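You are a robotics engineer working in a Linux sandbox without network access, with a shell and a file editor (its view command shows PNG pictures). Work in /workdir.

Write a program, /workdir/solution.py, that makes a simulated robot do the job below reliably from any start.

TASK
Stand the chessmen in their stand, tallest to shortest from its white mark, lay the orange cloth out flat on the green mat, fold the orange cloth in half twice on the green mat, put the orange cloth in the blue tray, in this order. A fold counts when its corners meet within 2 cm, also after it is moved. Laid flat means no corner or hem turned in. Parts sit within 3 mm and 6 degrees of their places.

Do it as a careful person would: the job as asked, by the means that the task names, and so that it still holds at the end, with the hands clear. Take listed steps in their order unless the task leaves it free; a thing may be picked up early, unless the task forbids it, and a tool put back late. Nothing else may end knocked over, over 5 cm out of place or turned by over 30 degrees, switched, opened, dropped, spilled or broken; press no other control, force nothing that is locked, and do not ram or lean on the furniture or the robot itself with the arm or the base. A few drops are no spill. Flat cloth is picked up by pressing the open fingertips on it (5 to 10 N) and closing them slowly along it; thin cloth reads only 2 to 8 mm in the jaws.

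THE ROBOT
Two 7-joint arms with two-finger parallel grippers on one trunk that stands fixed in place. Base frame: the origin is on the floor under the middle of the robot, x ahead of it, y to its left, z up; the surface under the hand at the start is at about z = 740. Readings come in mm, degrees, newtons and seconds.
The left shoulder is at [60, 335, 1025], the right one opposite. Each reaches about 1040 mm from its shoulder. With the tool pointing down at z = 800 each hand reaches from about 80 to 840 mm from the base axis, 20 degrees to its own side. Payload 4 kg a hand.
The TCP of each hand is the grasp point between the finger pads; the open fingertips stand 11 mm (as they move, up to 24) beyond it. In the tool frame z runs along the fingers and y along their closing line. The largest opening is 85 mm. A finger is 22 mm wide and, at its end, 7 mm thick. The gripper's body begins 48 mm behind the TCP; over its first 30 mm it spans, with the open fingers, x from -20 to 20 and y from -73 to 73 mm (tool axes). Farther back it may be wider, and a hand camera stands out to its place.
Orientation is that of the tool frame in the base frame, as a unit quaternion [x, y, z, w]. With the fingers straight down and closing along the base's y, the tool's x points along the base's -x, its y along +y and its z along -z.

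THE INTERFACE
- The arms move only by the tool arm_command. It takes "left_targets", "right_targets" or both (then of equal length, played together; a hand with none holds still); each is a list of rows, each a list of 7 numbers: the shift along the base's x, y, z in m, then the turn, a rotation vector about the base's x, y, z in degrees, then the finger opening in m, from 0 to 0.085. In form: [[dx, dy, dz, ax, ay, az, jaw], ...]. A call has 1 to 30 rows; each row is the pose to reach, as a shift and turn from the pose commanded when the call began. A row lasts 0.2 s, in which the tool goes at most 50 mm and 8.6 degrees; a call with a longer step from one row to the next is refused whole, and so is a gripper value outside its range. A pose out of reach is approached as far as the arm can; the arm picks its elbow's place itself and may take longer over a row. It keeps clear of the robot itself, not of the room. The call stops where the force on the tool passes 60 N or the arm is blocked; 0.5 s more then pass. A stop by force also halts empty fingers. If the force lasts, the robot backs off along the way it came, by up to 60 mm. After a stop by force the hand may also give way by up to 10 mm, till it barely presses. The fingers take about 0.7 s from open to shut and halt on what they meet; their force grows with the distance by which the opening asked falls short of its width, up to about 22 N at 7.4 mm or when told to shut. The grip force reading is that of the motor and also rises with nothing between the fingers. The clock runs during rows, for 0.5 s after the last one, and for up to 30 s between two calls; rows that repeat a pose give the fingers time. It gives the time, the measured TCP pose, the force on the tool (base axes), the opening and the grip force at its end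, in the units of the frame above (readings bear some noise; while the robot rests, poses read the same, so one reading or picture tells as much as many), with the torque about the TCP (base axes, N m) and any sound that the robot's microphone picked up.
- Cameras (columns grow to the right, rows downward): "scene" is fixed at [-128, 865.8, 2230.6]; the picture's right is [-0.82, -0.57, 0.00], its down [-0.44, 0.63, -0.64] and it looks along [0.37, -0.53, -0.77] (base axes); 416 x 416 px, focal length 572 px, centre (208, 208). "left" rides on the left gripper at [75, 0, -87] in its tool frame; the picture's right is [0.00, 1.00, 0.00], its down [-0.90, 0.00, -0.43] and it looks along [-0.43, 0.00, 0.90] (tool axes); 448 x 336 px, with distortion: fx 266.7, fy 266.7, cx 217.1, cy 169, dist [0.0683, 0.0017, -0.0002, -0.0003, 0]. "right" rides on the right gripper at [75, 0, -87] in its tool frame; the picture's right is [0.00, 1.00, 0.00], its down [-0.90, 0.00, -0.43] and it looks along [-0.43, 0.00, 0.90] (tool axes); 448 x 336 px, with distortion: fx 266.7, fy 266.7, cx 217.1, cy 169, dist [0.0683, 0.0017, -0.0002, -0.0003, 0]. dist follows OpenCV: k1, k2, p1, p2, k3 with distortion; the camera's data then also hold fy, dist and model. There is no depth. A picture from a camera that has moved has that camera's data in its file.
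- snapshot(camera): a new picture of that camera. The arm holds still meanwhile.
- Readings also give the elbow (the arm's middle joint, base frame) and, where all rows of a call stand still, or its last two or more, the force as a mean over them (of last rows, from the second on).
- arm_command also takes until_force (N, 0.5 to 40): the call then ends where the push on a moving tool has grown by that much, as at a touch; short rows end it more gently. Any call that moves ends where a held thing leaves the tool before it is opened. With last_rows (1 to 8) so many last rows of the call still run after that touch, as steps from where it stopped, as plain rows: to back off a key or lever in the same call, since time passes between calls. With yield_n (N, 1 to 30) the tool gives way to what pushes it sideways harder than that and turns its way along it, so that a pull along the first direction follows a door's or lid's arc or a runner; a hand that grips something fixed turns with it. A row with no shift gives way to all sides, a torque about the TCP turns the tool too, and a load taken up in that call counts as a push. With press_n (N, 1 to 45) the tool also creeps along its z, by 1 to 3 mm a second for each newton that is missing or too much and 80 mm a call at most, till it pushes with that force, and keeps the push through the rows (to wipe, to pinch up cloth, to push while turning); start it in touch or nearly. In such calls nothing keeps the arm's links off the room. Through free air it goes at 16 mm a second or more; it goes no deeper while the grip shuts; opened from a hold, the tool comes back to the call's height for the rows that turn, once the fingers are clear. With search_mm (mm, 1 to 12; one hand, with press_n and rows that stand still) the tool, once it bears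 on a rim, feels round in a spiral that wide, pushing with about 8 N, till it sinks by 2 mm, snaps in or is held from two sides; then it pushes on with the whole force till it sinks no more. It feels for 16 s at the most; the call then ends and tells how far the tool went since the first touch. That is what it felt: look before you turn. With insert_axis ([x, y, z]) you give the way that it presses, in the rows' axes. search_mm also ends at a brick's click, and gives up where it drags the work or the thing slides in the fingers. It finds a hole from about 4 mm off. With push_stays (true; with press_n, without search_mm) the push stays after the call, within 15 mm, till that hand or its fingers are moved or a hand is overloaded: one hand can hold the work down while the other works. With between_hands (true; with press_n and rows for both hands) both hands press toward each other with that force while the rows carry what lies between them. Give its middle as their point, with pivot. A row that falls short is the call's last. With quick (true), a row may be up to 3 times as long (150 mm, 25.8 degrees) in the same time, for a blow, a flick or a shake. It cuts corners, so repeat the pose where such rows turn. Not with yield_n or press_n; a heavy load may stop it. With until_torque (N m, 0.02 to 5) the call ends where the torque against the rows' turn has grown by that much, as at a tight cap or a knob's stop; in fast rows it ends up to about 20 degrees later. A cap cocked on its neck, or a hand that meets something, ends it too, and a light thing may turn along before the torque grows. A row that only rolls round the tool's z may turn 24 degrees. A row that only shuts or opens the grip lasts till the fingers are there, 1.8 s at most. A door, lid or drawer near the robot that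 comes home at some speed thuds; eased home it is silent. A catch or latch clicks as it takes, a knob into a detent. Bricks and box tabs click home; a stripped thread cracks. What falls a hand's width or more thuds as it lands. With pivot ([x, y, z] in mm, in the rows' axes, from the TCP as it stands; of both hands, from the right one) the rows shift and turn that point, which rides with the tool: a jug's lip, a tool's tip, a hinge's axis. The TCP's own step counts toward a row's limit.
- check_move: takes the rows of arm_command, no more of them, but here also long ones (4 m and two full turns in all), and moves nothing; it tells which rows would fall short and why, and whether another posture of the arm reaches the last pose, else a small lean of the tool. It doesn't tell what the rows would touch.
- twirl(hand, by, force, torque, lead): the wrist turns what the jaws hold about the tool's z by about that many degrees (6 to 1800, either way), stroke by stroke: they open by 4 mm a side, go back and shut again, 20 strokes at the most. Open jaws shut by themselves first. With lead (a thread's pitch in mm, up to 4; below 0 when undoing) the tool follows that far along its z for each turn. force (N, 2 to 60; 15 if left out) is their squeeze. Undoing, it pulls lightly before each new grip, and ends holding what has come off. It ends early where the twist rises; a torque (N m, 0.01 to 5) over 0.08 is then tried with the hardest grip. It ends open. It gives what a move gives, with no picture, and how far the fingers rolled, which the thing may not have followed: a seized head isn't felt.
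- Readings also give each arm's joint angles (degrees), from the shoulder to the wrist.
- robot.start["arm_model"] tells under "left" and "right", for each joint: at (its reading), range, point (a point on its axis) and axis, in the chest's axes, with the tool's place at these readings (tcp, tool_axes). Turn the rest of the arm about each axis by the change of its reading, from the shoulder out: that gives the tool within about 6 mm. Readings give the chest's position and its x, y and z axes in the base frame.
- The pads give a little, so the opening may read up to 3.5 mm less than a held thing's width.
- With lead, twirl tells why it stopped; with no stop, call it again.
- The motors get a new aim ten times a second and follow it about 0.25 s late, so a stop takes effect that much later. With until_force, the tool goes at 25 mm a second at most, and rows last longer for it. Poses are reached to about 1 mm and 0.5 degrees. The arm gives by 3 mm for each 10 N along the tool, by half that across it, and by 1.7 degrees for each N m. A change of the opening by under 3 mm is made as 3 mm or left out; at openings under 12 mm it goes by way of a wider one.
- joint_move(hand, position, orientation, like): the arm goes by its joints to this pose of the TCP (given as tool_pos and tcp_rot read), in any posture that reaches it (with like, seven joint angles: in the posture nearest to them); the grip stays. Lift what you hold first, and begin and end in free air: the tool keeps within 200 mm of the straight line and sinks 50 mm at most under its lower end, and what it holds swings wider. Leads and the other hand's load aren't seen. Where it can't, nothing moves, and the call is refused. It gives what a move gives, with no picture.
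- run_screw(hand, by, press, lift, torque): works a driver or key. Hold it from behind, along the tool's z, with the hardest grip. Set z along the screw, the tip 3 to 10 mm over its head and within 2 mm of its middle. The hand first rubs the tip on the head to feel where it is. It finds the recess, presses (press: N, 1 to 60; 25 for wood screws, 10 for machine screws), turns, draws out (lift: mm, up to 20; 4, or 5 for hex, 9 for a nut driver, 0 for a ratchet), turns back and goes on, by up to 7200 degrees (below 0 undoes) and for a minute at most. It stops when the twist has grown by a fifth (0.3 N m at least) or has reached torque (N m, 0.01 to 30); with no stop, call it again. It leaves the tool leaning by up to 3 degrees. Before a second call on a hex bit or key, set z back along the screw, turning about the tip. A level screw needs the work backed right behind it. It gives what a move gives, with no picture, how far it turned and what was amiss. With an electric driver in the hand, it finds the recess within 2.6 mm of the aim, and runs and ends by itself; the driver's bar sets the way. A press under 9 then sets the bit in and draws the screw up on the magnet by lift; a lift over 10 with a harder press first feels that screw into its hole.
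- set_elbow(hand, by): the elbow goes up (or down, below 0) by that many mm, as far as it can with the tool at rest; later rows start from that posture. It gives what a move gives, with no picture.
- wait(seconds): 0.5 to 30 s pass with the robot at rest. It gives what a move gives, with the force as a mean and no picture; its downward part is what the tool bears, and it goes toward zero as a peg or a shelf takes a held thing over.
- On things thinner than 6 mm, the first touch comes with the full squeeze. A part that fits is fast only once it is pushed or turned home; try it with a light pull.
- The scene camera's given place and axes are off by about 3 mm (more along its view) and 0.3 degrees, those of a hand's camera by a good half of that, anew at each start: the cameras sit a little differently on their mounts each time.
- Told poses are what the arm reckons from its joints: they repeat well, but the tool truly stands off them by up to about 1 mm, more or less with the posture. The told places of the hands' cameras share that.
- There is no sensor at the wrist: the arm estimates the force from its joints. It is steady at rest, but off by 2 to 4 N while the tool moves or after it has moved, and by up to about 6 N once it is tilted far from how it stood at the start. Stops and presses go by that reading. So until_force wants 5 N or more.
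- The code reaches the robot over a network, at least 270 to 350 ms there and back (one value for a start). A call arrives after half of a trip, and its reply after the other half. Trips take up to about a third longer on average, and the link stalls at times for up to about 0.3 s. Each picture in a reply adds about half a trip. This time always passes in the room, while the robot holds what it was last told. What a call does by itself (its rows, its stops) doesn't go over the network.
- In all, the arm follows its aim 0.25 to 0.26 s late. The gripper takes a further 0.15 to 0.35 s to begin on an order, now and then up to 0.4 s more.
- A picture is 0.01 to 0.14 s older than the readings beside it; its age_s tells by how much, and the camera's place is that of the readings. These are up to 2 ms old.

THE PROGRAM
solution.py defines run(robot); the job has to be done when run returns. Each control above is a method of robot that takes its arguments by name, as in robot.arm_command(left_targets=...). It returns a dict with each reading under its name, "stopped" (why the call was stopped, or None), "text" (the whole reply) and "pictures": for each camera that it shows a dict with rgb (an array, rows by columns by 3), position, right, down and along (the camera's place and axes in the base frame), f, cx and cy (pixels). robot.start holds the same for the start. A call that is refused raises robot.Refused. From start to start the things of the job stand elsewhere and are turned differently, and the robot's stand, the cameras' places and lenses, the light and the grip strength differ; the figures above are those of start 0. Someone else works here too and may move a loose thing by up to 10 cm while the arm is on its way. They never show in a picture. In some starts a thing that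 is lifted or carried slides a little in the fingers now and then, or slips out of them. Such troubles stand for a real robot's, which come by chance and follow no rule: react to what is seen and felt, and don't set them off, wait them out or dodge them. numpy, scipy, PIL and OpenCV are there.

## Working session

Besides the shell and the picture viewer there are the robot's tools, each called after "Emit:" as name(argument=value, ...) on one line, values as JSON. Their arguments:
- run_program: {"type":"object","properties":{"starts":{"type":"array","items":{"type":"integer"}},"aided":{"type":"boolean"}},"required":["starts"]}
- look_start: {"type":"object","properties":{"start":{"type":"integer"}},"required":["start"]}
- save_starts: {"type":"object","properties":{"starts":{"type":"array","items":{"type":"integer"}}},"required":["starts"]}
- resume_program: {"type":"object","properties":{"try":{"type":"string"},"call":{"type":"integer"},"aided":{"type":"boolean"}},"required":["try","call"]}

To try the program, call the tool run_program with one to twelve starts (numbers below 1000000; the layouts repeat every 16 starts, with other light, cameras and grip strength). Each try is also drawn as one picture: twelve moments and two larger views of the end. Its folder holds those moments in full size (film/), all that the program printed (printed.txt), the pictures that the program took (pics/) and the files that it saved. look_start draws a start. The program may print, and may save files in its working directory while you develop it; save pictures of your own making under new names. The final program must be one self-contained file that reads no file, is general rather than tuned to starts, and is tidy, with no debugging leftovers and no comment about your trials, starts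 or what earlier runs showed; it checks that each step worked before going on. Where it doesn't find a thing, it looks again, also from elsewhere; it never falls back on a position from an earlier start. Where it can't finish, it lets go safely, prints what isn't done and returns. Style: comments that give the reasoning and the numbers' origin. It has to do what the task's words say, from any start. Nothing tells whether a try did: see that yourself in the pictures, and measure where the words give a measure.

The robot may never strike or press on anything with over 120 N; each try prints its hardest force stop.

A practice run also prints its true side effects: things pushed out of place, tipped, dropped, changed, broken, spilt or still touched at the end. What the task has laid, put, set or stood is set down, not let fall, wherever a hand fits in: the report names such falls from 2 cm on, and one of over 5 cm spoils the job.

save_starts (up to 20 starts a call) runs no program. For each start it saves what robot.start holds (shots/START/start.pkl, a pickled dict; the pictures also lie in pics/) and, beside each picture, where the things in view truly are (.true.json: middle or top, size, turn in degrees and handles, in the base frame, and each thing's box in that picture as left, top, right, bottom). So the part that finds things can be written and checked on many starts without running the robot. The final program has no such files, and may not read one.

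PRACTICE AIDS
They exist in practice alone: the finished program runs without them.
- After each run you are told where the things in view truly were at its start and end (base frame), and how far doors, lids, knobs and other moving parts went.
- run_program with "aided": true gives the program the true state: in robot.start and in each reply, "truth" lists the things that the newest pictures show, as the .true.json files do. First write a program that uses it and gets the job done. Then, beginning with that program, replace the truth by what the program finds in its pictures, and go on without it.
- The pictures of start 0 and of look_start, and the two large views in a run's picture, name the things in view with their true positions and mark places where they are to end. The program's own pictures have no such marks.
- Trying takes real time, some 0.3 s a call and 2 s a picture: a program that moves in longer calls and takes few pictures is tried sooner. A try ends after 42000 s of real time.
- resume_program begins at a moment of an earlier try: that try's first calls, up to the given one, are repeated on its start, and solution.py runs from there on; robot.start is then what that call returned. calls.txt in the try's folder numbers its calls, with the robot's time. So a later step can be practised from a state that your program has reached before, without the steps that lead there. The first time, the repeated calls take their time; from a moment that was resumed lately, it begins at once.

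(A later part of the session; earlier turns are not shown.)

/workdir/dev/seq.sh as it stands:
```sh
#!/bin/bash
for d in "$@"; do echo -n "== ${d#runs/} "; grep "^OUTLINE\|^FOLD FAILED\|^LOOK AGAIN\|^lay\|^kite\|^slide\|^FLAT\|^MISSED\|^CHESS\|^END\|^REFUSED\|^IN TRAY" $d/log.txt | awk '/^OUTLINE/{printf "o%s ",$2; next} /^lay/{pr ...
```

```bash
cd /workdir; cp -r dev/parts dev/parts_bak_146; bash dev/seq.sh runs/146_* | sed 's/\[LOOK AGAIN stopped in row[^]]*\]/[slip]/g; s/\[LOOK AGAIN the cloth doesn.t lie neatly folded\]//g' | cut -c1-420; for d in runs/146_*; do echo -n "${d##*start}: "; grep -h "^JUDGE\|^bite" $d/log.txt | sed 's/None//' | awk '/^JUDGE/{printf "J%s%s ",$2,($3~/\]/ && $2!~/\]/)?","$3:""; next} {printf "bite "}'; echo; done
```

```text
== 146_start172 [CHESS 232.40] o0.30 K o0.57 lay192 o0.96 sssso0.99 FLAT471 [IN TRAY [-84. -79.6] [75.6 81.9] 4.70] [END 740.80] 
== 146_start173 [slip] [slip] [slip] [LOOK AGAIN no chessman is in the fingers] [LOOK AGAIN the pawn isn't where it was] [CHESS 806.00] o0.25 [slip] o0.35 miss [LOOK AGAIN the arms would meet] o0.37 [LOOK AGAIN the arms would meet] o0.37 [LOOK AGAIN the arms would meet] o0.40 [LOOK AGAIN the arms would meet] o0.42 K o0.59 lay202 o0.99 sssso1.01 FLAT1453 [IN TRAY [-74.2 -80.5] [78.2 76.1] -0.59] [END 1715.00] 
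== 146_start174 [LOOK AGAIN the bishop isn't where it was] [CHESS 371.10] o0.33 K miss o0.50 lay184 o0.88 lay200 o0.98 sssso0.99 FLAT673 [IN TRAY [-78.8 -78.4] [74.3 78.1] 2.16] [END 931.30] 
== 146_start175 [CHESS 242.50] o0.28 K K o0.51 miss lay178 o0.96 sssso0.99 FLAT544 [FOLD FAILED the cloth doesn't lie neatly folded 716.90]  o0.25 K o0.56 lay201 o0.98 sssso1.00 FLAT956 [IN TRAY [-80.9 -79.5] [75.4 82. ] 3.99] [END 1219.80] 
== 146_start176 [CHESS 229.60] o0.30 K o0.52 lay200 o0.99 sssso1.00 FLAT467 [IN TRAY [-71.5 -78.1] [82.3 81.4] -3.40] [END 729.40] 
== 146_start177 [CHESS 253.70] o0.29 K o0.38 K o0.75 lay202 o0.98 sssso1.00 FLAT587 [IN TRAY [-75. -79.7] [74.8 75.6] -0.01] [END 857.50] 
== 146_start178 [slip] [CHESS 320.20] o0.30 miss K o0.52 lay192 o0.98 sssso0.99 FLAT580 [IN TRAY [-74.4 -72.6] [78.5 79.3] -1.22] [END 835.60] 
== 146_start179 [CHESS 237.90] o0.36 [slip] o0.22 K o0.63 lay167 o0.74 lay199 o0.94 lay197 o0.95 lay191 o0.94 lay185 o0.96 sssso0.99 FLAT731 [FOLD FAILED the cloth doesn't lie neatly folded 905.80]  o0.27 K o0.27 K o0.46 K o0.67 lay213 o0.77 lay200 o0.98 sssso0.99 FLAT1347 [IN TRAY [-74.1 -76.5] [77.9 78.5] -1.63] [END 1600.60] 
== 146_start181 [CHESS 229.60] o0.31 K o0.52 lay205 o0.97 sssso1.00 FLAT475 [FOLD FAILED the cloth doesn't lie neatly folded 687.80]  o0.25 K o0.33 lay251 o0.92 lay201 o0.99 sssso1.00 FLAT969 [IN TRAY [-81.6 -76.5] [67.9 79.9] 1.44] [END 1239.10] 
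== 146_start182 [slip] [slip] [LOOK AGAIN the queen isn't where it was] [CHESS 634.40] o0.32 K o0.50 lay202 o0.99 sssso0.99 FLAT882 [IN TRAY [-72.2 -75.9] [80.5 78.9] -1.45] [END 1141.10] 
== 146_start184 [CHESS 229.60] o0.26 [LOOK AGAIN the cloth isn't where it was] o0.26 [LOOK AGAIN the cloth isn't where it was] o0.26 [LOOK AGAIN the cloth isn't where it was] o0.26 K K o0.79 lay188 o0.83 lay199 o0.95 sssso0.97 FLAT646 [IN TRAY [-79.2 -78. ] [75.3 83. ] 2.74] [END 893.20] 
== 146_start186 [CHESS 249.40] o0.34 K o0.46 lay234 o0.97 sssso0.99 FLAT490 [IN TRAY [-74.7 -79.7] [78.2 76.4] -1.21] [END 746.00] 
172: J[3.05,3.26] J[5.05] bite J[3.68] 
173: J[2.50,2.71] J[6.88] bite J[4.67] 
174: J[3.85,2.66] J[8.16] bite J[6.72] 
175: J[2.70,2.39] J[12.12] J[11.06] J[3.43,4.28] J[5.89] bite J[4.92] 
176: J[2.37,1.87] J[8.83] bite J[4.04] 
177: J[7.06,3.84] J[15.24] bite J[6.76] 
178: J[4.13,2.84] J[11.25] bite J[10.74] 
179: J[3.78,4.29] J[20.18] J[21.85] J[3.37,5.84] J[5.73] bite J[2.87] 
181: J[3.75,4.00] J[6.38] bite J[4.30] J[4.41] J[4.83,2.57] J[7.34] bite J[5.42] J[2.15] 
182: J[3.59,3.64] J[8.32] bite J[4.40] 
184: J[6.53,4.09] J[6.87] bite J[5.21] 
186: J[2.92,5.26] J[8.08] bite J[8.82] 
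```

View /workdir/runs/146_start173/film.png

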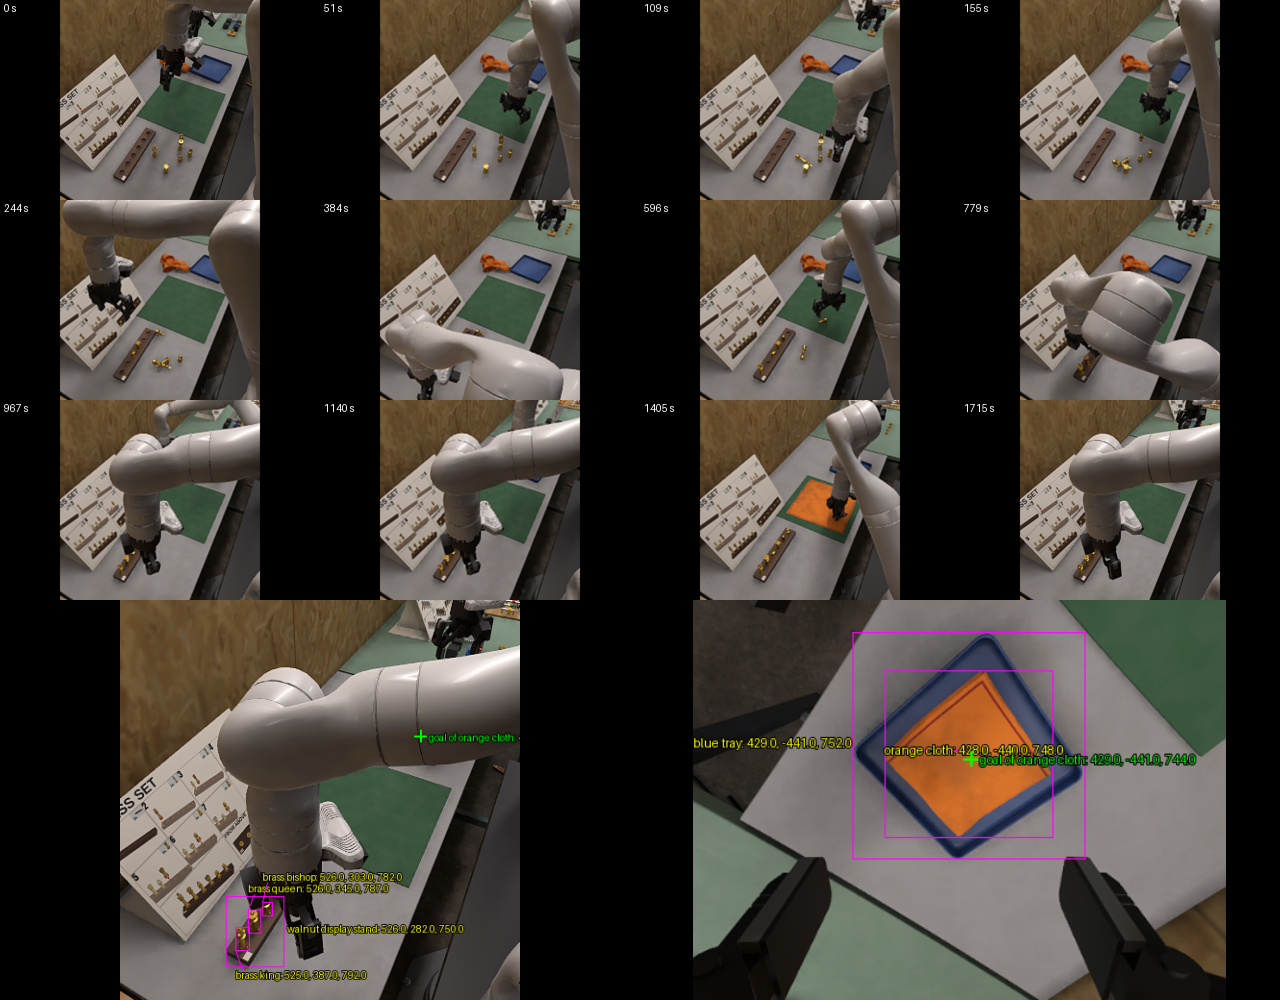

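```bash
cd /workdir && ls && ls dev dev/parts && wc -l dev/parts/* && ls -d runs/* 2>/dev/null | tail -20
```

```text
dev
pics
runs
shots
solution.py
start0
dev:
at.py
c1.py
c2.py
callat.sh
crop.py
cross.py
cross2.py
cz.py
e11.sh
e11v.sh
e11w.sh
e12.sh
e12v.sh
e14.sh
e9.sh
ear.py
f2.sh
f3.sh
fl.sh
fm.py
fo.sh
fp.py
hm.py
hz.py
k2.py
kin.py
kites.py
last.sh
lg.sh
lib.py
lm.py
m_left.png
m_right.png
m_scene.png
maps.sh
mk.sh
mont.py
o1.py
o2.py
o3.py
o4.py
o5.py
old_60_b.py
old_85_fold_b.py
old_85_fold_c.py
old_85_fold_d.py
old_fold.py
old_sight.py
old_spread_kite.py
old_spread_tri.py
packat.sh
parts
parts_bak_0102b
parts_bak_0103a
parts_bak_0103b
parts_bak_0103c
parts_bak_020541
parts_bak_146
ph.py
pk.py
release.py
seq.py
seq.sh
sh.sh
show.sh
sm.py
sm.sh
sq.pkl
sq.py
sq2.py
t1.py
t10.py
t2.py
t3.py
t4.py
t5.py
t6.py
t7.py
t8.py
t9.py
tc.py
tile.py
truth.py
undef.py
v.png
v2.png
v3.png
wz.py
z.py
zz.py

dev/parts:
10_motion.py
20_camera.py
25_room.py
30_chess_sight.py
40_station.py
50_chess.py
60_cloth_sight.py
70_cloth_moves.py
80_spread.py
85_fold.py
90_run.py
base0.py
dbg.py
dbg2.py
e.py
e1.py
e10.py
e11.py
e11lib.py
e11r.py
e12r.py
e13r.py
e14lib.py
e14r.py
e15.py
e16.py
e17.py
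e18.py
e2.py
e3.py
e4.py
e5.py
e6.py
e6a.py
e7.py
e8.py
e9.py
e9lib.py
e9r.py
e9x.py
e9y.py
e_single.py
exp1.py
r2.py
r3.py
r4.py
r5.py
r6.py
run.py
   227 dev/parts/10_motion.py
   180 dev/parts/20_camera.py
    75 dev/parts/25_room.py
   282 dev/parts/30_chess_sight.py
    85 dev/parts/40_station.py
   338 dev/parts/50_chess.py
   245 dev/parts/60_cloth_sight.py
   250 dev/parts/70_cloth_moves.py
   199 dev/parts/80_spread.py
   270 dev/parts/85_fold.py
    53 dev/parts/90_run.py
   166 dev/parts/base0.py
    16 dev/parts/dbg.py
    72 dev/parts/dbg2.py
    20 dev/parts/e.py
    21 dev/parts/e1.py
    13 dev/parts/e10.py
   183 dev/parts/e11.py
   139 dev/parts/e11lib.py
     6 dev/parts/e11r.py
    53 dev/parts/e12r.py
    64 dev/parts/e13r.py
    38 dev/parts/e14lib.py
     6 dev/parts/e14r.py
    43 dev/parts/e15.py
    20 dev/parts/e16.py
    15 dev/parts/e17.py
    28 dev/parts/e18.py
    14 dev/parts/e2.py
    28 dev/parts/e3.py
    20 dev/parts/e4.py
     5 dev/parts/e5.py
     4 dev/parts/e6.py
    32 dev/parts/e6a.py
    16 dev/parts/e7.py
    14 dev/parts/e8.py
   196 dev/parts/e9.py
   131 dev/parts/e9lib.py
    65 dev/parts/e9r.py
    51 dev/parts/e9x.py
    63 dev/parts/e9y.py
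    36 dev/parts/e_single.py
     8 dev/parts/exp1.py
     6 dev/parts/r2.py
    13 dev/parts/r3.py
     6 dev/parts/r4.py
    11 dev/parts/r5.py
    23 dev/parts/r6.py
     1 dev/parts/run.py
  3850 total
runs/138_start165
runs/139_start163
runs/140_start161
runs/141_start166
runs/142_start166
runs/143_start165
runs/144_start161
runs/145_start163
runs/146_start172
runs/146_start173
runs/146_start174
runs/146_start175
runs/146_start176
runs/146_start177
runs/146_start178
runs/146_start179
runs/146_start181
runs/146_start182
runs/146_start184
runs/146_start186
```

```bash
cd /workdir && cat dev/release.py && cat dev/mk.sh && cat dev/seq.sh
```

```text
import ast,glob,sys
src=''.join(open(f).read() for f in sorted(glob.glob('/workdir/dev/parts/[0-9][0-9]_*.py')))
L=src.split('\n'); drop=set()
for n in ast.walk(ast.parse(src)):
    if isinstance(n,ast.Expr) and isinstance(n.value,ast.Call) and isinstance(n.value.func,ast.Name) and n.value.func.id in('LOG','TRUE','STATE','MAP','TT'):
        drop|=set(range(n.lineno-1,n.end_lineno))
out='\n'.join(l for i,l in enumerate(L) if i not in drop and not l.endswith('# DEBUG'))
ast.parse(out); open('/workdir/solution.py','w').write(out)
for i,l in enumerate(out.split('\n')):
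    if len(l)>120: print(i+1,len(l),l.strip()[:70])
print(len(out.split('\n')),'lines')
#!/bin/bash
cd /workdir/dev/parts; cat [0-9][0-9]_*.py dbg2.py ${1:-run.py} > /workdir/solution.py; python3 -c "import ast;ast.parse(open('/workdir/solution.py').read())"
#!/bin/bash
for d in "$@"; do echo -n "== ${d#runs/} "; grep "^OUTLINE\|^FOLD FAILED\|^LOOK AGAIN\|^lay\|^kite\|^slide\|^FLAT\|^MISSED\|^CHESS\|^END\|^REFUSED\|^IN TRAY" $d/log.txt | awk '/^OUTLINE/{printf "o%s ",$2; next} /^lay/{printf "lay%d ",$3; next} /^kite/{printf "K "; next} /^slide/{printf "s"; next} /^FLAT/{printf "FLAT%d ",$2; next} /^MISSED/{printf "miss "; next} {printf "[%s] ",substr($0,1,75)}'; echo; done
```

```bash
cd /workdir && python3 dev/release.py && python3 dev/undef.py u; cat dev/parts/10_motion.py dev/parts/20_camera.py
```

```text
2140 lines
"""Stands the chessmen in their stand, lays the cloth out on the mat, folds it twice and puts it in the tray.

Everything is found in the hand cameras' pictures, and each step ends with a look at what it did.
Lengths are in mm, angles in degrees and forces in newtons. The sizes of the things were measured on them.
"""
import itertools
import math

import cv2
import numpy as np
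from scipy import ndimage, optimize
from scipy.spatial.transform import Rotation

HANDS = ("left", "right")
SIDE = {"left": 1, "right": -1}             # sign of y on a hand's own side
OTHER = {"left": "right", "right": "left"}

# ---- The robot, from its description
SHOULDER = {"left": np.array([60.0, 335.0, 1025.0]), "right": np.array([60.0, -335.0, 1025.0])}
UPPER_ARM, FOREARM, WRIST_TO_TCP = 420.0, 315.0, 310.0      # lengths in the arm model
NEAREST, REACH = 258.0, 726.0               # shoulder to wrist, a little short of the elbow's two ends
CAMERA_AT = np.array([75.0, 0.0, -87.0])    # a hand's camera in its tool frame
CAMERA_AXES = np.array([[0.0, 1.0, 0.0], [-0.903, 0.0, -0.43], [-0.43, 0.0, 0.903]]).T    # its right, down, along
DOWN = np.diag([-1.0, 1.0, -1.0])           # fingers down, camera toward the robot: yaw 0
OPEN = 85.0
TABLE = 740.0
WORK_AREA = ((200.0, -640.0), (960.0, 620.0))               # what the hands reach of the table


class GiveUp(Exception):
    """A step can't be finished; the text says what isn't done."""


def unit(v):
    v = np.asarray(v, float)
    return v / max(np.linalg.norm(v), 1e-9)


def norm(v):
    return float(np.linalg.norm(v))


def heading(v):
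    return math.degrees(math.atan2(v[1], v[0]))


def toward(degrees):
    return np.array([math.cos(math.radians(degrees)), math.sin(math.radians(degrees))])


def across(v):
    """v turned a quarter to the left."""
    return np.array([-v[1], v[0]])


def wrap(degrees, period=360.0):
    return (degrees + period / 2) % period - period / 2


def tip_length(jaw):
    """How far the fingertips stand beyond the TCP: they swing on an arc from 11 mm (open) to 24."""
    return 24.0 - 60.0 + math.sqrt(60.0 ** 2 - (jaw / 2 - 5.0) ** 2)


class Pose:
    """A hand's place, yaw (not wrapped), lean (the way the wrist leans, in degrees) and opening."""

    def __init__(self, p, yaw, lean=(0.0, 0.0), jaw=OPEN):
        self.p, self.yaw = np.array(p, float), float(yaw)
        self.lean, self.jaw = np.array(lean, float), float(jaw)

    def but(self, p=None, yaw=None, lean=None, jaw=None, by=(0.0, 0.0, 0.0)):
        return Pose((self.p if p is None else np.array(p, float)) + by, self.yaw if yaw is None else yaw,
                    self.lean if lean is None else lean, self.jaw if jaw is None else jaw)

    @property
    def axes(self):
        tip = Rotation.from_rotvec([-self.lean[1], self.lean[0], 0.0], degrees=True)
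        return (tip * Rotation.from_euler("z", self.yaw, degrees=True)).as_matrix() @ DOWN

    @property
    def wrist(self):
        return self.p - self.axes[:, 2] * WRIST_TO_TCP

    @property
    def tips(self):
        """The point between the fingertips, at the height of their lowest edge (a finger is 22 mm wide)."""
        axes = self.axes
        drop = 11.0 * abs(axes[2, 0]) + self.jaw / 2 * abs(axes[2, 1])
        return self.p + axes[:, 2] * tip_length(self.jaw) - [0.0, 0.0, drop]

    def with_tips(self, xy, z):
        return self.but(by=np.array([xy[0], xy[1], z]) - self.tips)


def yaw_range(hand, xy):
    """The last joint is at its end when the camera points back along the forearm: keep 12 degrees off that.
    The elbow stands outward, which turns the forearm inward by 10 degrees or more."""
    forearm = heading(np.asarray(xy[:2]) - SHOULDER[hand][:2]) - 10.0 * SIDE[hand]
    return (forearm + 12.0, forearm + 320.0) if hand == "left" else (forearm - 320.0, forearm - 12.0)


def yaws_closing_along(hand, xy, line):
    """The one or two yaws within the last joint's range at which the fingers close along that line."""
    low, high = yaw_range(hand, xy)
    first = low + (heading(line) - 90.0 - low) % 180.0
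    return [yaw for yaw in (first, first + 180.0) if yaw <= high]


def forearm_way(hand, pose, elbow_up):
    """The way from the elbow to the wrist, with the elbow straight up (1) or well outward (0.5)."""
    arm = pose.wrist - SHOULDER[hand]
    cosine = (norm(arm) ** 2 + FOREARM ** 2 - UPPER_ARM ** 2) / (2 * norm(arm) * FOREARM)
    rise = math.asin(arm[2] / norm(arm)) - elbow_up * math.acos(np.clip(cosine, -1.0, 1.0))
    return np.append(unit(arm[:2]) * math.cos(rise), math.sin(rise))


def strain(hand, pose):
    """Above 0 where a pose is out of reach (mm), or bends the wrist too far back (5 to the degree)."""
    length = norm(pose.wrist - SHOULDER[hand])
    bend = math.degrees(math.acos(np.clip(forearm_way(hand, pose, 0.5) @ pose.axes[:, 2], -1.0, 1.0)))
    return max(length - REACH, NEAREST - length, 5.0 * (bend - 110.0))


def arms_meet(poses):
    """Whether one wrist would stand under the other forearm; both are about 100 mm thick."""
    for hand, pose in poses.items():
        back, offset = -forearm_way(hand, pose, 1.0), poses[OTHER[hand]].wrist - pose.wrist
        if norm(offset - back * np.clip(offset @ back, 0.0, FOREARM)) < 110.0:
            return True
    return False


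def in_reach(hand, pose, line=None, most=60):
    """The pose, leaned toward the shoulder (or away, if too near) as the reach needs; the fingertips keep their place.
    With a line, it leans only along that."""
    way = unit((SHOULDER[hand] - pose.p)[:2]) * (1.0 if norm(pose.wrist - SHOULDER[hand]) > NEAREST else -1.0)
    if line is not None:
        way = line if line @ way > 0 else -line
    tips, tried = pose.tips, []
    for angle in range(0, most + 1):
        leaned = pose.but(lean=pose.lean + way * angle).with_tips(tips[:2], tips[2])
        if strain(hand, leaned) <= 0:
            return leaned
        tried.append(leaned)
    return min(tried, key=lambda leaned: strain(hand, leaned))


class Arms:
    """Moves the hands along waypoints and keeps the newest readings."""

    def __init__(self, robot):
        self.robot = robot
        self.read = dict(robot.start)
        self.jaw = {hand: OPEN if self.width(hand) > 80 else self.width(hand) for hand in HANDS}

    def note(self, reply):
        """Keeps a reply's readings, and gives why its move was stopped, or None."""
        self.read.update(reply)
        return reply["stopped"] or ("the arms would meet" if "meet the other arm" in reply["text"] else None)

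    def width(self, hand):
        return self.read[hand + "_width"]

    def force(self, hand):
        return np.array(self.read[hand + "_wrist_force"])

    def pose(self, hand):
        axes = Rotation.from_quat(self.read[hand + "_tcp_rot"]).as_matrix()
        up = -axes[:, 2]
        lean = unit(up[:2]) * math.degrees(math.acos(np.clip(up[2], -1.0, 1.0)))
        level = Pose((0, 0, 0), 0.0, lean).axes.T @ axes
        yaw = -heading(level[:2, 0])
        # The last joint reads 180 where the camera points back along the forearm: that unwraps the yaw.
        forearm = heading(np.array(self.read[hand + "_tool_pos"]) - self.read[hand + "_elbow"])
        rough = forearm + SIDE[hand] * (180.0 - self.read[hand + "_joint angles"][6])
        return Pose(self.read[hand + "_tool_pos"], rough + wrap(yaw - rough), lean, self.jaw[hand])

    def spaced(self, ways, step, turn):
        """{hand: [poses]} from where the hands are through those waypoints, at most step mm and turn degrees apart."""
        poses = {hand: [self.pose(hand)] for hand in ways}
        for goals in zip(*ways.values()):
            pairs = [(poses[hand][-1], goal) for hand, goal in zip(ways, goals)]
            count = max(math.ceil(max(norm(b.p - a.p) / step, 1e-6,
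                                      math.hypot(b.yaw - a.yaw, norm(b.lean - a.lean)) / turn)) for a, b in pairs)
            for hand, (a, b) in zip(ways, pairs):
                poses[hand] += [Pose(a.p + (b.p - a.p) * f, a.yaw + (b.yaw - a.yaw) * f,
                                     a.lean + (b.lean - a.lean) * f, b.jaw) for f in np.arange(1, count + 1) / count]
        return poses

    def follow(self, ways, step=45.0, rest=0, **options):
        """Plays {hand: [waypoints]} together, and rests for some rows. Gives why it was stopped, or None."""
        poses = self.spaced({hand: way + way[-1:] * rest for hand, way in ways.items()}, step, 7.5)
        # 22 rows turn by less than half a turn, so that a row's rotation vector is never ambiguous.
        for first in range(1, len(next(iter(poses.values()))), 22):
            # A hand that has fallen short in the call before gets extra rows.
            stopped = self.play(self.spaced({hand: way[first:first + 22] for hand, way in poses.items()}, 49.0, 8.0),
                                **options)
            if stopped:
                return stopped
        return None

    def play(self, ways, **options):
        """One call, a row to each pose after the first, which stands for the pose that is commanded now."""
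        return self.command({hand: [[*pose.p - way[0].p,
                                     *Rotation.from_matrix(pose.axes @ way[0].axes.T).as_rotvec(degrees=True), pose.jaw]
                                    for pose in way[1:]] for hand, way in ways.items()}, **options)

    def move(self, hand, *way, **options):
        return self.follow({hand: list(way)}, **options)

    def shift(self, steps, **options):
        """Plain rows {hand: [(dx, dy, dz, opening)]} in mm from the commanded pose, which keeps a push up."""
        return self.command({hand: [[x, y, z, 0.0, 0.0, 0.0, jaw] for x, y, z, jaw in way]
                             for hand, way in steps.items()}, **options)

    def command(self, rows, **options):
        """Sends {hand: rows in mm and degrees}. A refusal counts as a stop."""
        targets = {hand + "_targets": (np.array(way) / (1000, 1000, 1000, 1, 1, 1, 1000)).tolist()
                   for hand, way in rows.items()}
        try:
            reply = self.robot.arm_command(**targets, **options)
        except self.robot.Refused as error:
            LOG("REFUSED", error)
            return str(error)
        self.jaw.update({hand: way[-1][-1] for hand, way in rows.items()})
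        return self.note(reply)


# ---- Pictures

class Picture:
    """A hand camera's picture, white balanced, with the geometry that links its pixels to the base frame."""

    def __init__(self, shot, jaw, gains=(1.0, 1.0, 1.0)):
        self.position = np.array(shot["position"], float)
        self.axes = np.array([shot["right"], shot["down"], shot["along"]], float).T
        self.focus = np.array([shot["f"], shot.get("fy", shot["f"])], float)
        self.centre = np.array([shot["cx"], shot["cy"]], float)
        self.dist = np.array(shot.get("dist", np.zeros(5)), float)
        self.rgb = np.asarray(shot["rgb"], np.float32) * np.float32(gains)
        self.free = self.past_fingers(jaw)
        self.soft = cv2.GaussianBlur(self.rgb, (0, 0), 0.7)        # takes the grain out of colour ratios
        self.brass = brass(self.soft)
        r, g, b = np.moveaxis(self.soft / np.float32(gains), -1, 0)
        if min(gains) > 0.65:
            # Only brass mirrors the lamp so brightly.
            self.brass = np.maximum(self.brass, ramp(np.minimum(r, g), 228, 245))
        else:
            # With the table brighter than 200, the cloth's red is cut off at 255. It would be twice the green around.
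            cut = ramp(r, 238, 250) * ramp(1.0 - b / (g + 1.0), 0.38, 0.48)
            red = 2.0 * ndimage.grey_closing(cut * self.soft[..., 1], 7)
            self.rgb[..., 0], self.soft[..., 0] = np.maximum(self.rgb[..., 0], red), np.maximum(self.soft[..., 0], red)

    def past_fingers(self, jaw):
        """1 where the gripper doesn't hide the view. The outline is the finger's, its links' and the body's."""
        free = np.ones(self.rgb.shape[:2], np.uint8)
        tip, half = tip_length(jaw), jaw / 2
        for side in (-1, 1):
            finger = [(13, half - 2, tip + 3), (13, half + 11, tip + 3), (13, half - 2, tip - 40),
                      (15, half + 24, tip - 36)]
            links = [(15, half - 2, tip - 34), (21, half + 28, tip - 28), (21, 12, -55), (21, 75, -46), (21, 75, -55)]
            for part in (finger, links):
                points = np.array([(sign * x, side * y, z) for x, y, z in part for sign in (-1, 1)])
                outline = self.project((points - CAMERA_AT) @ CAMERA_AXES)
                cv2.fillConvexPoly(free, cv2.convexHull(np.round(outline).astype(np.int32)), 0)
        free[[0, -1], :], free[:, [0, -1]] = 0, 0
        return free.astype(np.float32)

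    def project(self, local):
        depth = np.maximum(local[..., 2], 1e-3)
        x, y = np.clip(local[..., 0] / depth, -2.0, 2.0), np.clip(local[..., 1] / depth, -2.0, 2.0)
        k1, k2, p1, p2, k3 = self.dist
        r2 = np.minimum(x * x + y * y, 1.5)         # the lens model holds only as far as the picture goes
        radial = 1.0 + r2 * (k1 + r2 * (k2 + r2 * k3))
        bent = np.stack([x * radial + 2 * p1 * x * y + p2 * (r2 + 2 * x * x),
                         y * radial + 2 * p2 * x * y + p1 * (r2 + 2 * y * y)], axis=-1)
        return np.where(local[..., 2:] > 1.0, bent * self.focus + self.centre, -1e4)

    def pixels(self, points):
        """Columns and rows of points (..., 3); far off the picture for those behind the camera."""
        return self.project((np.asarray(points, float) - self.position) @ self.axes)

    def rays(self, pixels):
        lens = np.array([[self.focus[0], 0, self.centre[0]], [0, self.focus[1], self.centre[1]], [0, 0, 1]])
        flat = cv2.undistortPoints(np.asarray(pixels, float).reshape(-1, 1, 2), lens, self.dist).reshape(-1, 2)
        return (np.column_stack([flat, np.ones(len(flat))]) @ self.axes.T).reshape(np.shape(pixels)[:-1] + (3,))

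    def sample(self, points, *images):
        """Images of this picture's size, read at points (rows, columns, 3); 0 off the picture."""
        at = self.pixels(points).astype(np.float32)
        return [cv2.remap(np.asarray(image, np.float32), at, None, cv2.INTER_LINEAR) for image in images]


def white_balance(shots):
    """Gains that turn the bare table, the commonest near-grey in wide views, to a grey of 130."""
    colours = np.concatenate([cv2.blur(np.asarray(shot["rgb"], np.float32), (5, 5))[:190:3, ::3].reshape(-1, 3)
                              for shot in shots]) + 1.0
    # The gripper and the floor are dark, and no colour cast is as green as the mat.
    colours = colours[(colours.min(axis=1) > 45) & (colours[:, 1] < 1.14 * colours[:, [0, 2]].max(axis=1))]
    tint = np.log(colours[:, [0, 2]] / colours[:, [1]])
    counts, reds, blues = np.histogram2d(*tint.T, bins=40, range=[[-0.4, 0.4]] * 2)
    red, blue = np.unravel_index(np.argmax(ndimage.gaussian_filter(counts, 1.0)), counts.shape)
    grey = np.abs(tint - [reds[red] + 0.01, blues[blue] + 0.01]).max(axis=1) < 0.05
    return 130.0 / np.median(colours[grey], axis=0)


def ramp(value, low, high):
    return np.clip((value - low) / (high - low), 0.0, 1.0)


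# How much a white balanced colour is that of a thing, from 0 to 1. Each ramp lies midway between the thing's
# own ratio and its neighbours'; the 12 added below keeps the grain of dark places out.

def brass(rgb):
    r, g, b = np.moveaxis(rgb, -1, 0)
    return ramp((np.minimum(r, g) - b) / (np.maximum(r, g) + 12), 0.13, 0.33)


def walnut(rgb):
    r, g, b = np.moveaxis(rgb, -1, 0)
    return ramp((r - g) / (r + 12), 0.04, 0.14) * (1 - ramp(r, 125, 160)) * (1 - ramp((g - b) / (r + 12), 0.22, 0.32))


def green(rgb):
    r, g, b = np.moveaxis(rgb, -1, 0)
    return ramp((g - np.maximum(r, b)) / (g + 12), 0.08, 0.2) * (1 - ramp(r, 90, 110))


def blue(rgb):
    r, g, b = np.moveaxis(rgb, -1, 0)
    return ramp((b - np.maximum(r, g)) / (b + 12), 0.12, 0.26)


def orange(rgb):
    r, g, b = np.moveaxis(rgb, -1, 0)
    return ramp((r - g) / (r + 12), 0.27, 0.4) * ramp((r - b) / (r + 12), 0.45, 0.6)


class Grid:
    """A map of the table seen from above; its rows go along x and its columns along y."""

    def __init__(self, low, high, step):
        self.low, self.step = np.array(low, float), float(step)
        self.xy = np.moveaxis(np.mgrid[low[0]:high[0]:step, low[1]:high[1]:step], 0, -1).astype(float)

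    def at(self, z):
        return np.concatenate([self.xy, np.full(self.xy.shape[:2] + (1,), float(z))], axis=-1)

    def place(self, cells):
        return self.low + np.asarray(cells, float) * self.step

    def mean(self, pictures, colour, z):
        """That colour's share at the height z, over the pictures that see each place."""
        total, seen = 0.0, 1e-3
        for picture in pictures:
            share, free = picture.sample(self.at(z), colour(picture.soft), picture.free)
            total, seen = total + share * free, seen + free
        return np.float32(total / seen)


def climb(score, start, steps, halvings=3):
    """The values near start with the best score, and that score: steps along each, halved when none helps."""
    best, steps = np.array(start, float), np.array(steps, float)
    top = score(best)
    for _ in range(halvings + 1):
        for _ in range(12):
            tried = [best + sign * step for step in np.diag(steps) for sign in (-1, 1)]
            scores = [score(values) for values in tried]
            if max(scores) <= top:
                break
            best, top = tried[int(np.argmax(scores))], max(scores)
        steps /= 2
    return best, top


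class Frame:
    """A middle and a turn on the table."""

    def __init__(self, middle, turn):
        self.middle, self.turn = np.array(middle, float), float(turn)

    def out(self, local):
        """From the frame's axes to the base frame; a height stays as it is."""
        local, u = np.asarray(local, float), toward(self.turn)
        xy = self.middle + local[..., :1] * u + local[..., 1:2] * across(u)
        return np.concatenate([xy, local[..., 2:]], axis=-1)

    def within(self, xy):
        u = toward(self.turn)
        return (np.asarray(xy, float)[..., :2] - self.middle) @ np.array([u, across(u)]).T


def find_rectangle(share, grid, size, turns):
    """Where a map best shows a rectangle of that size with nothing alike around it, and how well (up to 1)."""
    half = math.ceil((norm(size) / 2 + 30) / grid.step)
    offsets = np.moveaxis(np.mgrid[-half:half + 1, -half:half + 1], 0, -1) * grid.step
    best = (None, -1.0)
    for turn in turns:
        beyond = (np.abs(Frame((0, 0), turn).within(offsets)) - np.array(size) / 2).max(axis=-1)
        inner, outer = 1 - ramp(beyond, -4, 1), ramp(beyond, -1, 4) * (beyond < 16)
        match = cv2.filter2D(share, -1, np.float32(inner / inner.sum() - outer / outer.sum()),
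                             borderType=cv2.BORDER_CONSTANT)
        cell = np.unravel_index(np.argmax(match), match.shape)
        if match[cell] > best[1]:
            best = (Frame(grid.place(cell), turn), float(match[cell]))
    return best
```

```bash
cd /workdir && cat dev/parts/85_fold.py dev/parts/90_run.py
```

```text
# ---- Steps 3 and 4: the folds, and the way into the tray

class Folding:
    """For each fold, both hands lift the cloth by its middle line, so that the halves hang alike, and lay it down
    with that crease ahead. The first crease ends far from the robot, the second on the right."""
    HALF = CLOTH_SIDE / 2
    # The way down: how far before its end, the fingertips' height, and the wrists' forward lean. 132 mm hang below
    # the fingers. The hems brush the mat first, which turns both halves back; the lean lays the crease flat.
    DESCENT = ((210.0, 137.0), (165.0, 119.0), (105.0, 92.0), (61.0, 53.0), (30.0, 26.0), (0.0, 12.0))
    GAP = 16.0                              # between corners in a picture: the task's 20 mm, less what that may miss
    JAW = 46.0
    HOLD = 22.0                             # from a hem to the pinch: a finger's width
    AWAY = 22.0                             # 140 mm apart, the hands' bodies clear each other if one leans away so far

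    def __init__(self, work):
        self.work, self.at = work, work.at

    def look_at(self, frame, yaw=0.0):
        self.at.go_home("left")
        cloth = self.work.scan("right", frame.middle - (105.0, 170.0), frame.middle + (95.0, 170.0), yaw)
        if cloth.cut_off:
            raise LookAgain("the cloth isn't where it was laid")
        return Folded(cloth, frame.turn)

    def check(self, frame, grounds=(green,), folds=2):
        """The cloth about that place, if it lies on one of those colours, folded so often, and its corners meet.
        A hem that curls up hides its stripe from one side, so a second look comes from the other."""
        size, corners = ((self.HALF, CLOTH_SIDE), (1, -1)) if folds == 1 else (self.HALF, (1,))
        for yaw in (0.0, -180.0):
            folded = self.look_at(frame, yaw)
            gaps = [folded.gap(-1, side) for side in corners]
            LOG("JUDGE", gaps, folded.size, folded.frame.turn, TC(self.at))
            if any(map(folded.lies_on, grounds)) and folded.is_plain(size) and max(gaps) <= self.GAP:
                return folded
        raise LookAgain("the cloth doesn't lie neatly folded")

    def plan(self, hand, xy, camera_way, jaw):
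        """As plan_touch, for hands whose leans are set so that they clear each other. They turn only if they must."""
        turns = {turn: 1.2 * abs(turn) for turn in (0, 4, -4, 8, -8)}
        pose, cost = self.work.plan_touch(hand, xy, camera_way, jaw, turns, self.at.home(OTHER[hand]))
        LOG("plan", hand, xy, cost)
        if cost > 15.0:
            raise LookAgain("there is no room for the hand")
        return pose

    def drape(self, poses, ends, way, leans):
        """Lifts the pinched middle line and lays it, going that way, till the fingertips are at those ends."""
        work = self.work
        held = {hand: self.at.pose(hand) for hand in HANDS}
        work.carry({hand: [in_reach(hand, pose.with_tips(pose.tips[:2], MAT_TOP + height)) for height in (70.0, 150.0)]
                    for hand, pose in held.items()}, step=25.0, rest=1)
        TT(work, "UP", "left")  # DEBUG
        ways = {hand: [in_reach(hand, pose.but(lean=pose.lean + way * lean, jaw=0.0)
                                .with_tips(ends[hand] - way * back, MAT_TOP + height))
                       for (back, height), lean in zip(self.DESCENT, leans)] for hand, pose in poses.items()}
        work.carry({hand: way[:1] for hand, way in ways.items()}, step=20.0, rest=3)
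        work.carry({hand: way[1:] for hand, way in ways.items()}, step=20.0, rest=1)
        TT(work, "DOWN", "left")  # DEBUG
        # The fingers open just enough, and draw back along themselves.
        self.at.shift({hand: [(*self.at.pose(hand).axes[:, 2] * -back, 22.0) for back in (0, 0, 0, 10, 25, 40, 70)]
                       for hand in HANDS})
        TT(work, "LET GO", "left")  # DEBUG

    def part_hands(self):
        """Up and apart, with the hands' lean kept."""
        poses = {hand: self.at.pose(hand) for hand in HANDS}
        self.work.go({hand: [in_reach(hand, pose.but(by=(0.0, 110.0 * (hand == "left"), 120.0)))]
                      for hand, pose in poses.items()})

    def once(self, flat):
        work, mat = self.work, self.at.mat
        edges = dict(zip(HANDS, (flat.tips[:2].mean(axis=0), flat.tips[2:].mean(axis=0))))
        line, span = unit(edges["left"] - edges["right"]), norm(edges["left"] - edges["right"]) - 2 * self.HOLD
        poses = {hand: self.plan(hand, edges[hand] - SIDE[hand] * line * self.HOLD, SIDE[hand] * line, work.PINCH_JAW)
                 for hand in HANDS}
        work.hover(poses)
        work.pinch(poses)
        # On the mat's near half, the second fold is in both hands' reach and clear of the leaflet.
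        frame = Frame(mat.out((-45.0, -7.0)), mat.turn)
        turned = {hand: pose.but(yaw=pose.yaw + mat.turn + 90.0 - heading(line), lean=(0.0, 0.0))
                  for hand, pose in poses.items()}
        self.drape(turned, {hand: frame.out((65.0, SIDE[hand] * span / 2)) for hand in HANDS}, toward(mat.turn),
                   (0.0, 5.0, 20.0, 35.0, 45.0, 45.0))
        return self.check(frame, folds=1)

    def gather(self, hand, lift):
        """Shuts the pressed fingers as in a pinch, and lifts them so far; gives the opening."""
        jaws = [*np.arange(14.0, self.at.jaw[hand] - 4.0, 12.0)[::-1], 0.0, 0.0, 0.0]
        self.at.shift({hand: [(0, 0, 0, jaw) for jaw in jaws]}, press_n=7.0)
        STATE(self.work, "pinch", hand)
        self.at.shift({hand: [(0, 0, z, 0.0) for z in (3.0, 3.0, lift / 2, lift, lift)]})
        return self.at.width(hand)

    def heels(self, way):
        """The middle between the left pads' rear edges (a pad is 22 mm wide), facing that way."""
        return Frame(self.at.pose("left").tips[:2] - way * 11.0, heading(way))

    def edge_ahead(self, way):
        """How far before those heels the cloth begins, seen just inside the fingers. In the hand's shadow only the
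        ratio of red to green tells cloth from mat."""
        picture, ahead = self.at.look("left"), np.arange(-14.0, 45.0, 0.25)
        places = np.stack(np.meshgrid(ahead, (-16.0, -13.0, 13.0, 16.0), MAT_TOP + 0.5), axis=-1)[:, :, 0]
        r, g, _ = np.moveaxis(picture.soft, -1, 0)
        ratio, = picture.sample(self.heels(way).out(places), (r + 5.0) / (g + 5.0))
        LOG("GAPS", (ratio < 1.3).cumprod(axis=1).sum(axis=1) * 0.25 - 14, self.heels(way).middle, self.at.pose("left").tips[2])
        return ahead[0] + 0.25 * np.median((ratio < 1.3).cumprod(axis=1).sum(axis=1))

    def take_lower_hem(self, hem, way):
        """A pinch takes the top layer only, and the lower one would fall open. So the pads slide up to the hem on
        their heels: their raised toes pass over the lower layer and push the top one back. Then they pinch the lower
        one, which bears the top one like a saddle. Tells whether they hold it."""
        work, at = self.work, self.at
        lean = 8.5                          # raises the toes by 3.3 mm: more than one layer, less than two
        upright = self.plan("left", hem, -way, self.JAW)
        pose = upright.but(lean=-way * lean).with_tips(hem - way * 16.0, MAT_TOP)
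        work.hover({"left": pose})
        work.press({"left": pose}, 6.0)
        floor, gap = at.pose("left").tips[2], self.edge_ahead(way)
        for _ in range(3):
            # A layer of 2.4 mm meets the sloping pads 16 mm before their heels; they go 3 mm farther.
            count = max(int((gap - 13.0) / 2.0), 1)
            parts = np.minimum(np.arange(1, count + 3) / count, 1.0)
            at.shift({"left": [(*way * (gap - 13.0) * part, 0.0, self.JAW) for part in parts]}, press_n=5.0)
            gap = self.edge_ahead(way)
            if gap < 16.5:
                break
        else:
            return False
        # Upright about the toes, which must not lift: the top layer would spring back under them.
        middle = self.heels(way).out((11.0, 0.0))
        rocking = [upright.but(lean=-way * lean * part).with_tips(middle + way * on, floor + rise)
                   for part, on, rise in [(0.6, 0.7, 0.8), (0.25, 1.4, 1.4)] + [(0.0, 2.0, 1.6)] * 3]
        at.play({"left": [at.pose("left"), *rocking]})
        at.shift({"left": [(0, 0, 0, self.JAW)] * 3}, press_n=7.0)
        self.edge_ahead(way)  # DEBUG
        width = self.gather("left", 6.0)
        TT(work, "PINCHED H", "left")  # DEBUG
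        return width > 1.6

    def take_crease(self, pose, way):
        """Pinches both layers at the first crease: doubled, they read 3 to 5 mm, and the top one alone 2 mm."""
        self.work.hover({"right": pose})
        self.work.press({"right": pose}, 7.0)
        width = self.gather("right", 20.0)
        TT(self.work, "PINCHED C", "right")  # DEBUG
        if width < 1.4:
            raise LookAgain("the first crease wasn't taken")

    def take_both_hems(self, way):
        """With both layers standing as one ruck, the left hand lets go of the lower one and takes them both:
        else the top one would slide off its saddle. The ruck is 25 mm high, so the fingers step over it."""
        now = self.at.pose("left")
        astride = now.but(lean=-way * 25.0).with_tips(now.tips[:2] + way * 13.0, MAT_TOP + 5.0)
        self.at.shift({"left": [(0, 0, 0, 30.0)] * 3 + [(*way * -8.0, 4.0, 50.0)] * 2})
        off = (*way * -12.0, 35.0)
        self.work.go({"left": [now.but(jaw=70.0, by=off), astride.but(jaw=70.0, by=off), astride.but(jaw=70.0)]},
                     step=15.0, rest=1)
        TT(self.work, "ASTRIDE", "left")  # DEBUG
        self.at.shift({"left": [(0, 0, 0, jaw) for jaw in (50.0, 32.0, 14.0, 0.0, 0.0, 0.0)]})
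        TT(self.work, "PINCHED B", "left")  # DEBUG

    def twice(self, half):
        work, mat = self.work, self.at.mat
        way = toward(half.frame.turn)
        hem, crease = (half.edge((half.corner(x, 1).tip + half.corner(x, -1).tip) / 2, -x * way, self.JAW / 2 + 9.0)
                       for x in (-1, 1))
        self.at.go_home("right")
        # The left half ends on top and goes round the other, for which the hold is 3 mm off the middle.
        if not self.take_lower_hem(hem + across(way) * 3.0, way):
            raise LookAgain("the lower layer's hem wasn't taken")
        left = self.at.pose("left")
        left = left.but(lean=-way * self.AWAY).with_tips(left.tips[:2], MAT_TOP + 6.0)
        work.carry({"left": [left]})
        # Wide jaws gather a ruck high enough to draw the lower layer up with the top one.
        right = self.plan("right", crease - way * 3.0, way, 68.0)
        self.take_crease(right, way)
        self.take_both_hems(way)
        # Both hands reach best about 60 mm right of the robot's middle; the packet has to end on the mat.
        now = mat.within(crease)[1]
        move = mat.out((-30.0, np.clip(now - crease[1] - 60.0, -100.0, -10.0) - now)) - mat.middle
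        ends = {hand: self.at.pose(hand).tips[:2] + move for hand in HANDS}
        # Tipped forward, the hands have more room between them, and need less of their sideways lean.
        poses = {"left": left.but(lean=-way * 8.0), "right": right.but(lean=way * 9.0)}
        self.drape(poses, ends, -across(way), (45.0,) * 6)
        self.part_hands()
        return self.check(Frame(half.frame.out((0.0, 55.0)) + move, half.frame.turn))

    def find_tray(self):
        for turn in range(3):
            near = [(*self.work.tray.middle + (-40.0, 0.0), 0.0)] if self.work.tray and not turn else None
            tray = find_flat(self.at.survey("right", turn, near), blue, TRAY_RIM - 5.0, TRAY_SIZE)
            if tray is not None:
                self.work.tray = tray
                return tray
        raise GiveUp("the blue tray isn't in view")

    def bite(self, packet):
        """Takes the second crease by its middle. It lies too low for a finger to get under it: pushed, it would only
        raise a ruck in the top half. So the inner finger first draws the top layer back, which rolls the crease up."""
        work, at, way, jaw = self.work, self.at, toward(packet.frame.turn), 38.0
        inward = across(way)
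        edge = packet.edge(packet.frame.middle, inward, 11.0)
        upright = self.plan("right", edge, way, jaw)

        def leaning(depth, lean):
            """The hand with its outer finger, which is 7 mm thick, on the mat so far past where the crease was."""
            out, up = toward(lean)
            return upright.but(lean=-inward * lean).with_tips(edge + inward * (jaw / 2 * out + depth),
                                                              MAT_TOP + 7.0 * up)

        obstacles = work.obstacles(at.home("left"))
        # At 50 degrees the gripper's body is clear of the mat, but it may need more over the tray's rim.
        flattest = max((lean for lean in (45.0, 50.0) if clearance(leaning(17.0, lean), obstacles) > 0), default=40.0)
        work.hover({"right": leaning(-14.0, 0.0)})
        work.press({"right": leaning(-14.0, 0.0).but(by=UP * 2.0)}, 5.0)
        LOG("bite", edge, at.pose("right").tips[2], flattest)
        work.draw("right", inward * 22.0)
        work.go({"right": [leaning(10.0, 30.0), leaning(17.0, flattest)]}, step=4.0, rest=1)
        at.shift({"right": [(0, 0, 0, jaw) for jaw in (26.0, 14.0, 0.0, 0.0, 0.0)]})
        TT(work, "PINCHED3", "right")  # DEBUG
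        if at.width("right") < 1.5:
            raise LookAgain("the fingers didn't get under the folded cloth")

    def tow(self, packet, tray):
        """Draws the packet over the tray's rim with its crease raised. Its open side trails on the ground, which
        keeps the layers together."""
        work, held = self.work, self.at.pose("right")

        def towing(frame, short, height, lean):
            """The hand with the packet so far short of that frame, and its crease so high."""
            pose = held.but(yaw=held.yaw + frame.turn - packet.turn, lean=-across(toward(frame.turn)) * lean)
            return in_reach("right", pose.with_tips(frame.out(packet.within(held.tips) + (0, short)), MAT_TOP + height))

        work.carry({"right": [towing(packet, 3.0, 40.0, 50.0), towing(packet, 8.0, 65.0, 40.0),
                              towing(tray, 210.0, 65.0, 40.0)]}, step=15.0)
        TT(work, "STAGE3", "right")  # DEBUG
        # The bite has rolled the crease back by about 12 mm, so the hand goes that much farther.
        work.carry({"right": [towing(tray, 100.0, 70.0, 35.0), towing(tray, 48.0, 68.0, 30.0),
                              towing(tray, 14.0, 42.0, 25.0), towing(tray, -12.0, 14.0, 25.0)]}, step=12.0, rest=1)
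        TT(work, "DOWN3", "right")  # DEBUG
        LOG("leans", self.at.pose("right").lean)
        self.let_crease_go(-across(toward(tray.turn)))
        TT(work, "LET GO3", "right")  # DEBUG

    def let_crease_go(self, outward):
        """The crease drops off the lower finger as that rises and draws back."""
        steps = [(0, 0)] * 3 + [(3, 8), (8, 20), (12, 40), (12, 70)]
        self.at.shift({"right": [(*outward * on, z, 24.0) for on, z in steps]})

    def pack(self, packet):
        """A packet that is missed, or slips out on the way, is taken again where it lies, if it is still neat."""
        for turn in range(5):
            place = tray = self.find_tray()
            LOG("tray", tray.middle, tray.turn)
            try:
                self.bite(packet)
                self.tow(packet.frame, tray)
            except LookAgain as why:
                report(why)
                self.let_crease_go(-across(toward(packet.frame.turn)))
                self.at.go_home("right")
                place = Folded(self.work.find_cloth(turn), packet.frame.turn).frame
            packet = self.check(place, (blue, lambda rgb: 1.0 - blue(rgb)))         # anywhere but on the rim
            inside = tray.within(packet.cloth.points)  # DEBUG
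            LOG("IN TRAY", inside.min(axis=0), inside.max(axis=0), packet.frame.turn - tray.turn)
            if packet.lies_on(blue):
                return
        raise LookAgain("the folded cloth doesn't get into the tray")


# ---- The job

STEPS = ("stand the chessmen in their stand", "lay the cloth out flat", "fold the cloth twice",
         "put the cloth in the tray")


def do_cloth(work, done):
    """A fold that isn't neat can't be mended, so the cloth is then laid out anew."""
    folding = Folding(work)
    for attempt in work.turns():
        try:
            flat = Spreading(work).run(attempt > 0)
            LOG("FLAT", work.at.read["clock"])
            done.add(STEPS[1])
            packet = folding.twice(folding.once(flat))
            done.add(STEPS[2])
            folding.pack(packet)
            done.add(STEPS[3])
            return
        except LookAgain as why:
            LOG("FOLD FAILED", why, work.at.read["clock"])
            report(why)
            done.difference_update(STEPS[1:])
            work.put_down()
    raise GiveUp("the folds don't come out neat")


def run(robot):
    at, done, work = Station(robot), set(), None
    try:
        at.get_bearings()
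        chess = Chess(at)
        chess.run()
        done.add(STEPS[0])
        LOG("CHESS", at.read["clock"])
        work = ClothWork(at, chess.obstacles())
        do_cloth(work, done)
        # The row has to hold at the end too.
        at.go_home("right")
        done.remove(STEPS[0])
        chess.run()
        done.add(STEPS[0])
    except Exception as why:
        print("Gave up:", why)
        import traceback; LOG(traceback.format_exc())  # DEBUG
        if work:
            work.put_down()
    at.go_home(*HANDS)
    missing = [step for step in STEPS if step not in done]
    print("Not done: " + "; ".join(missing) if missing else "All done.")
    LOG("END", at.read["clock"])
```

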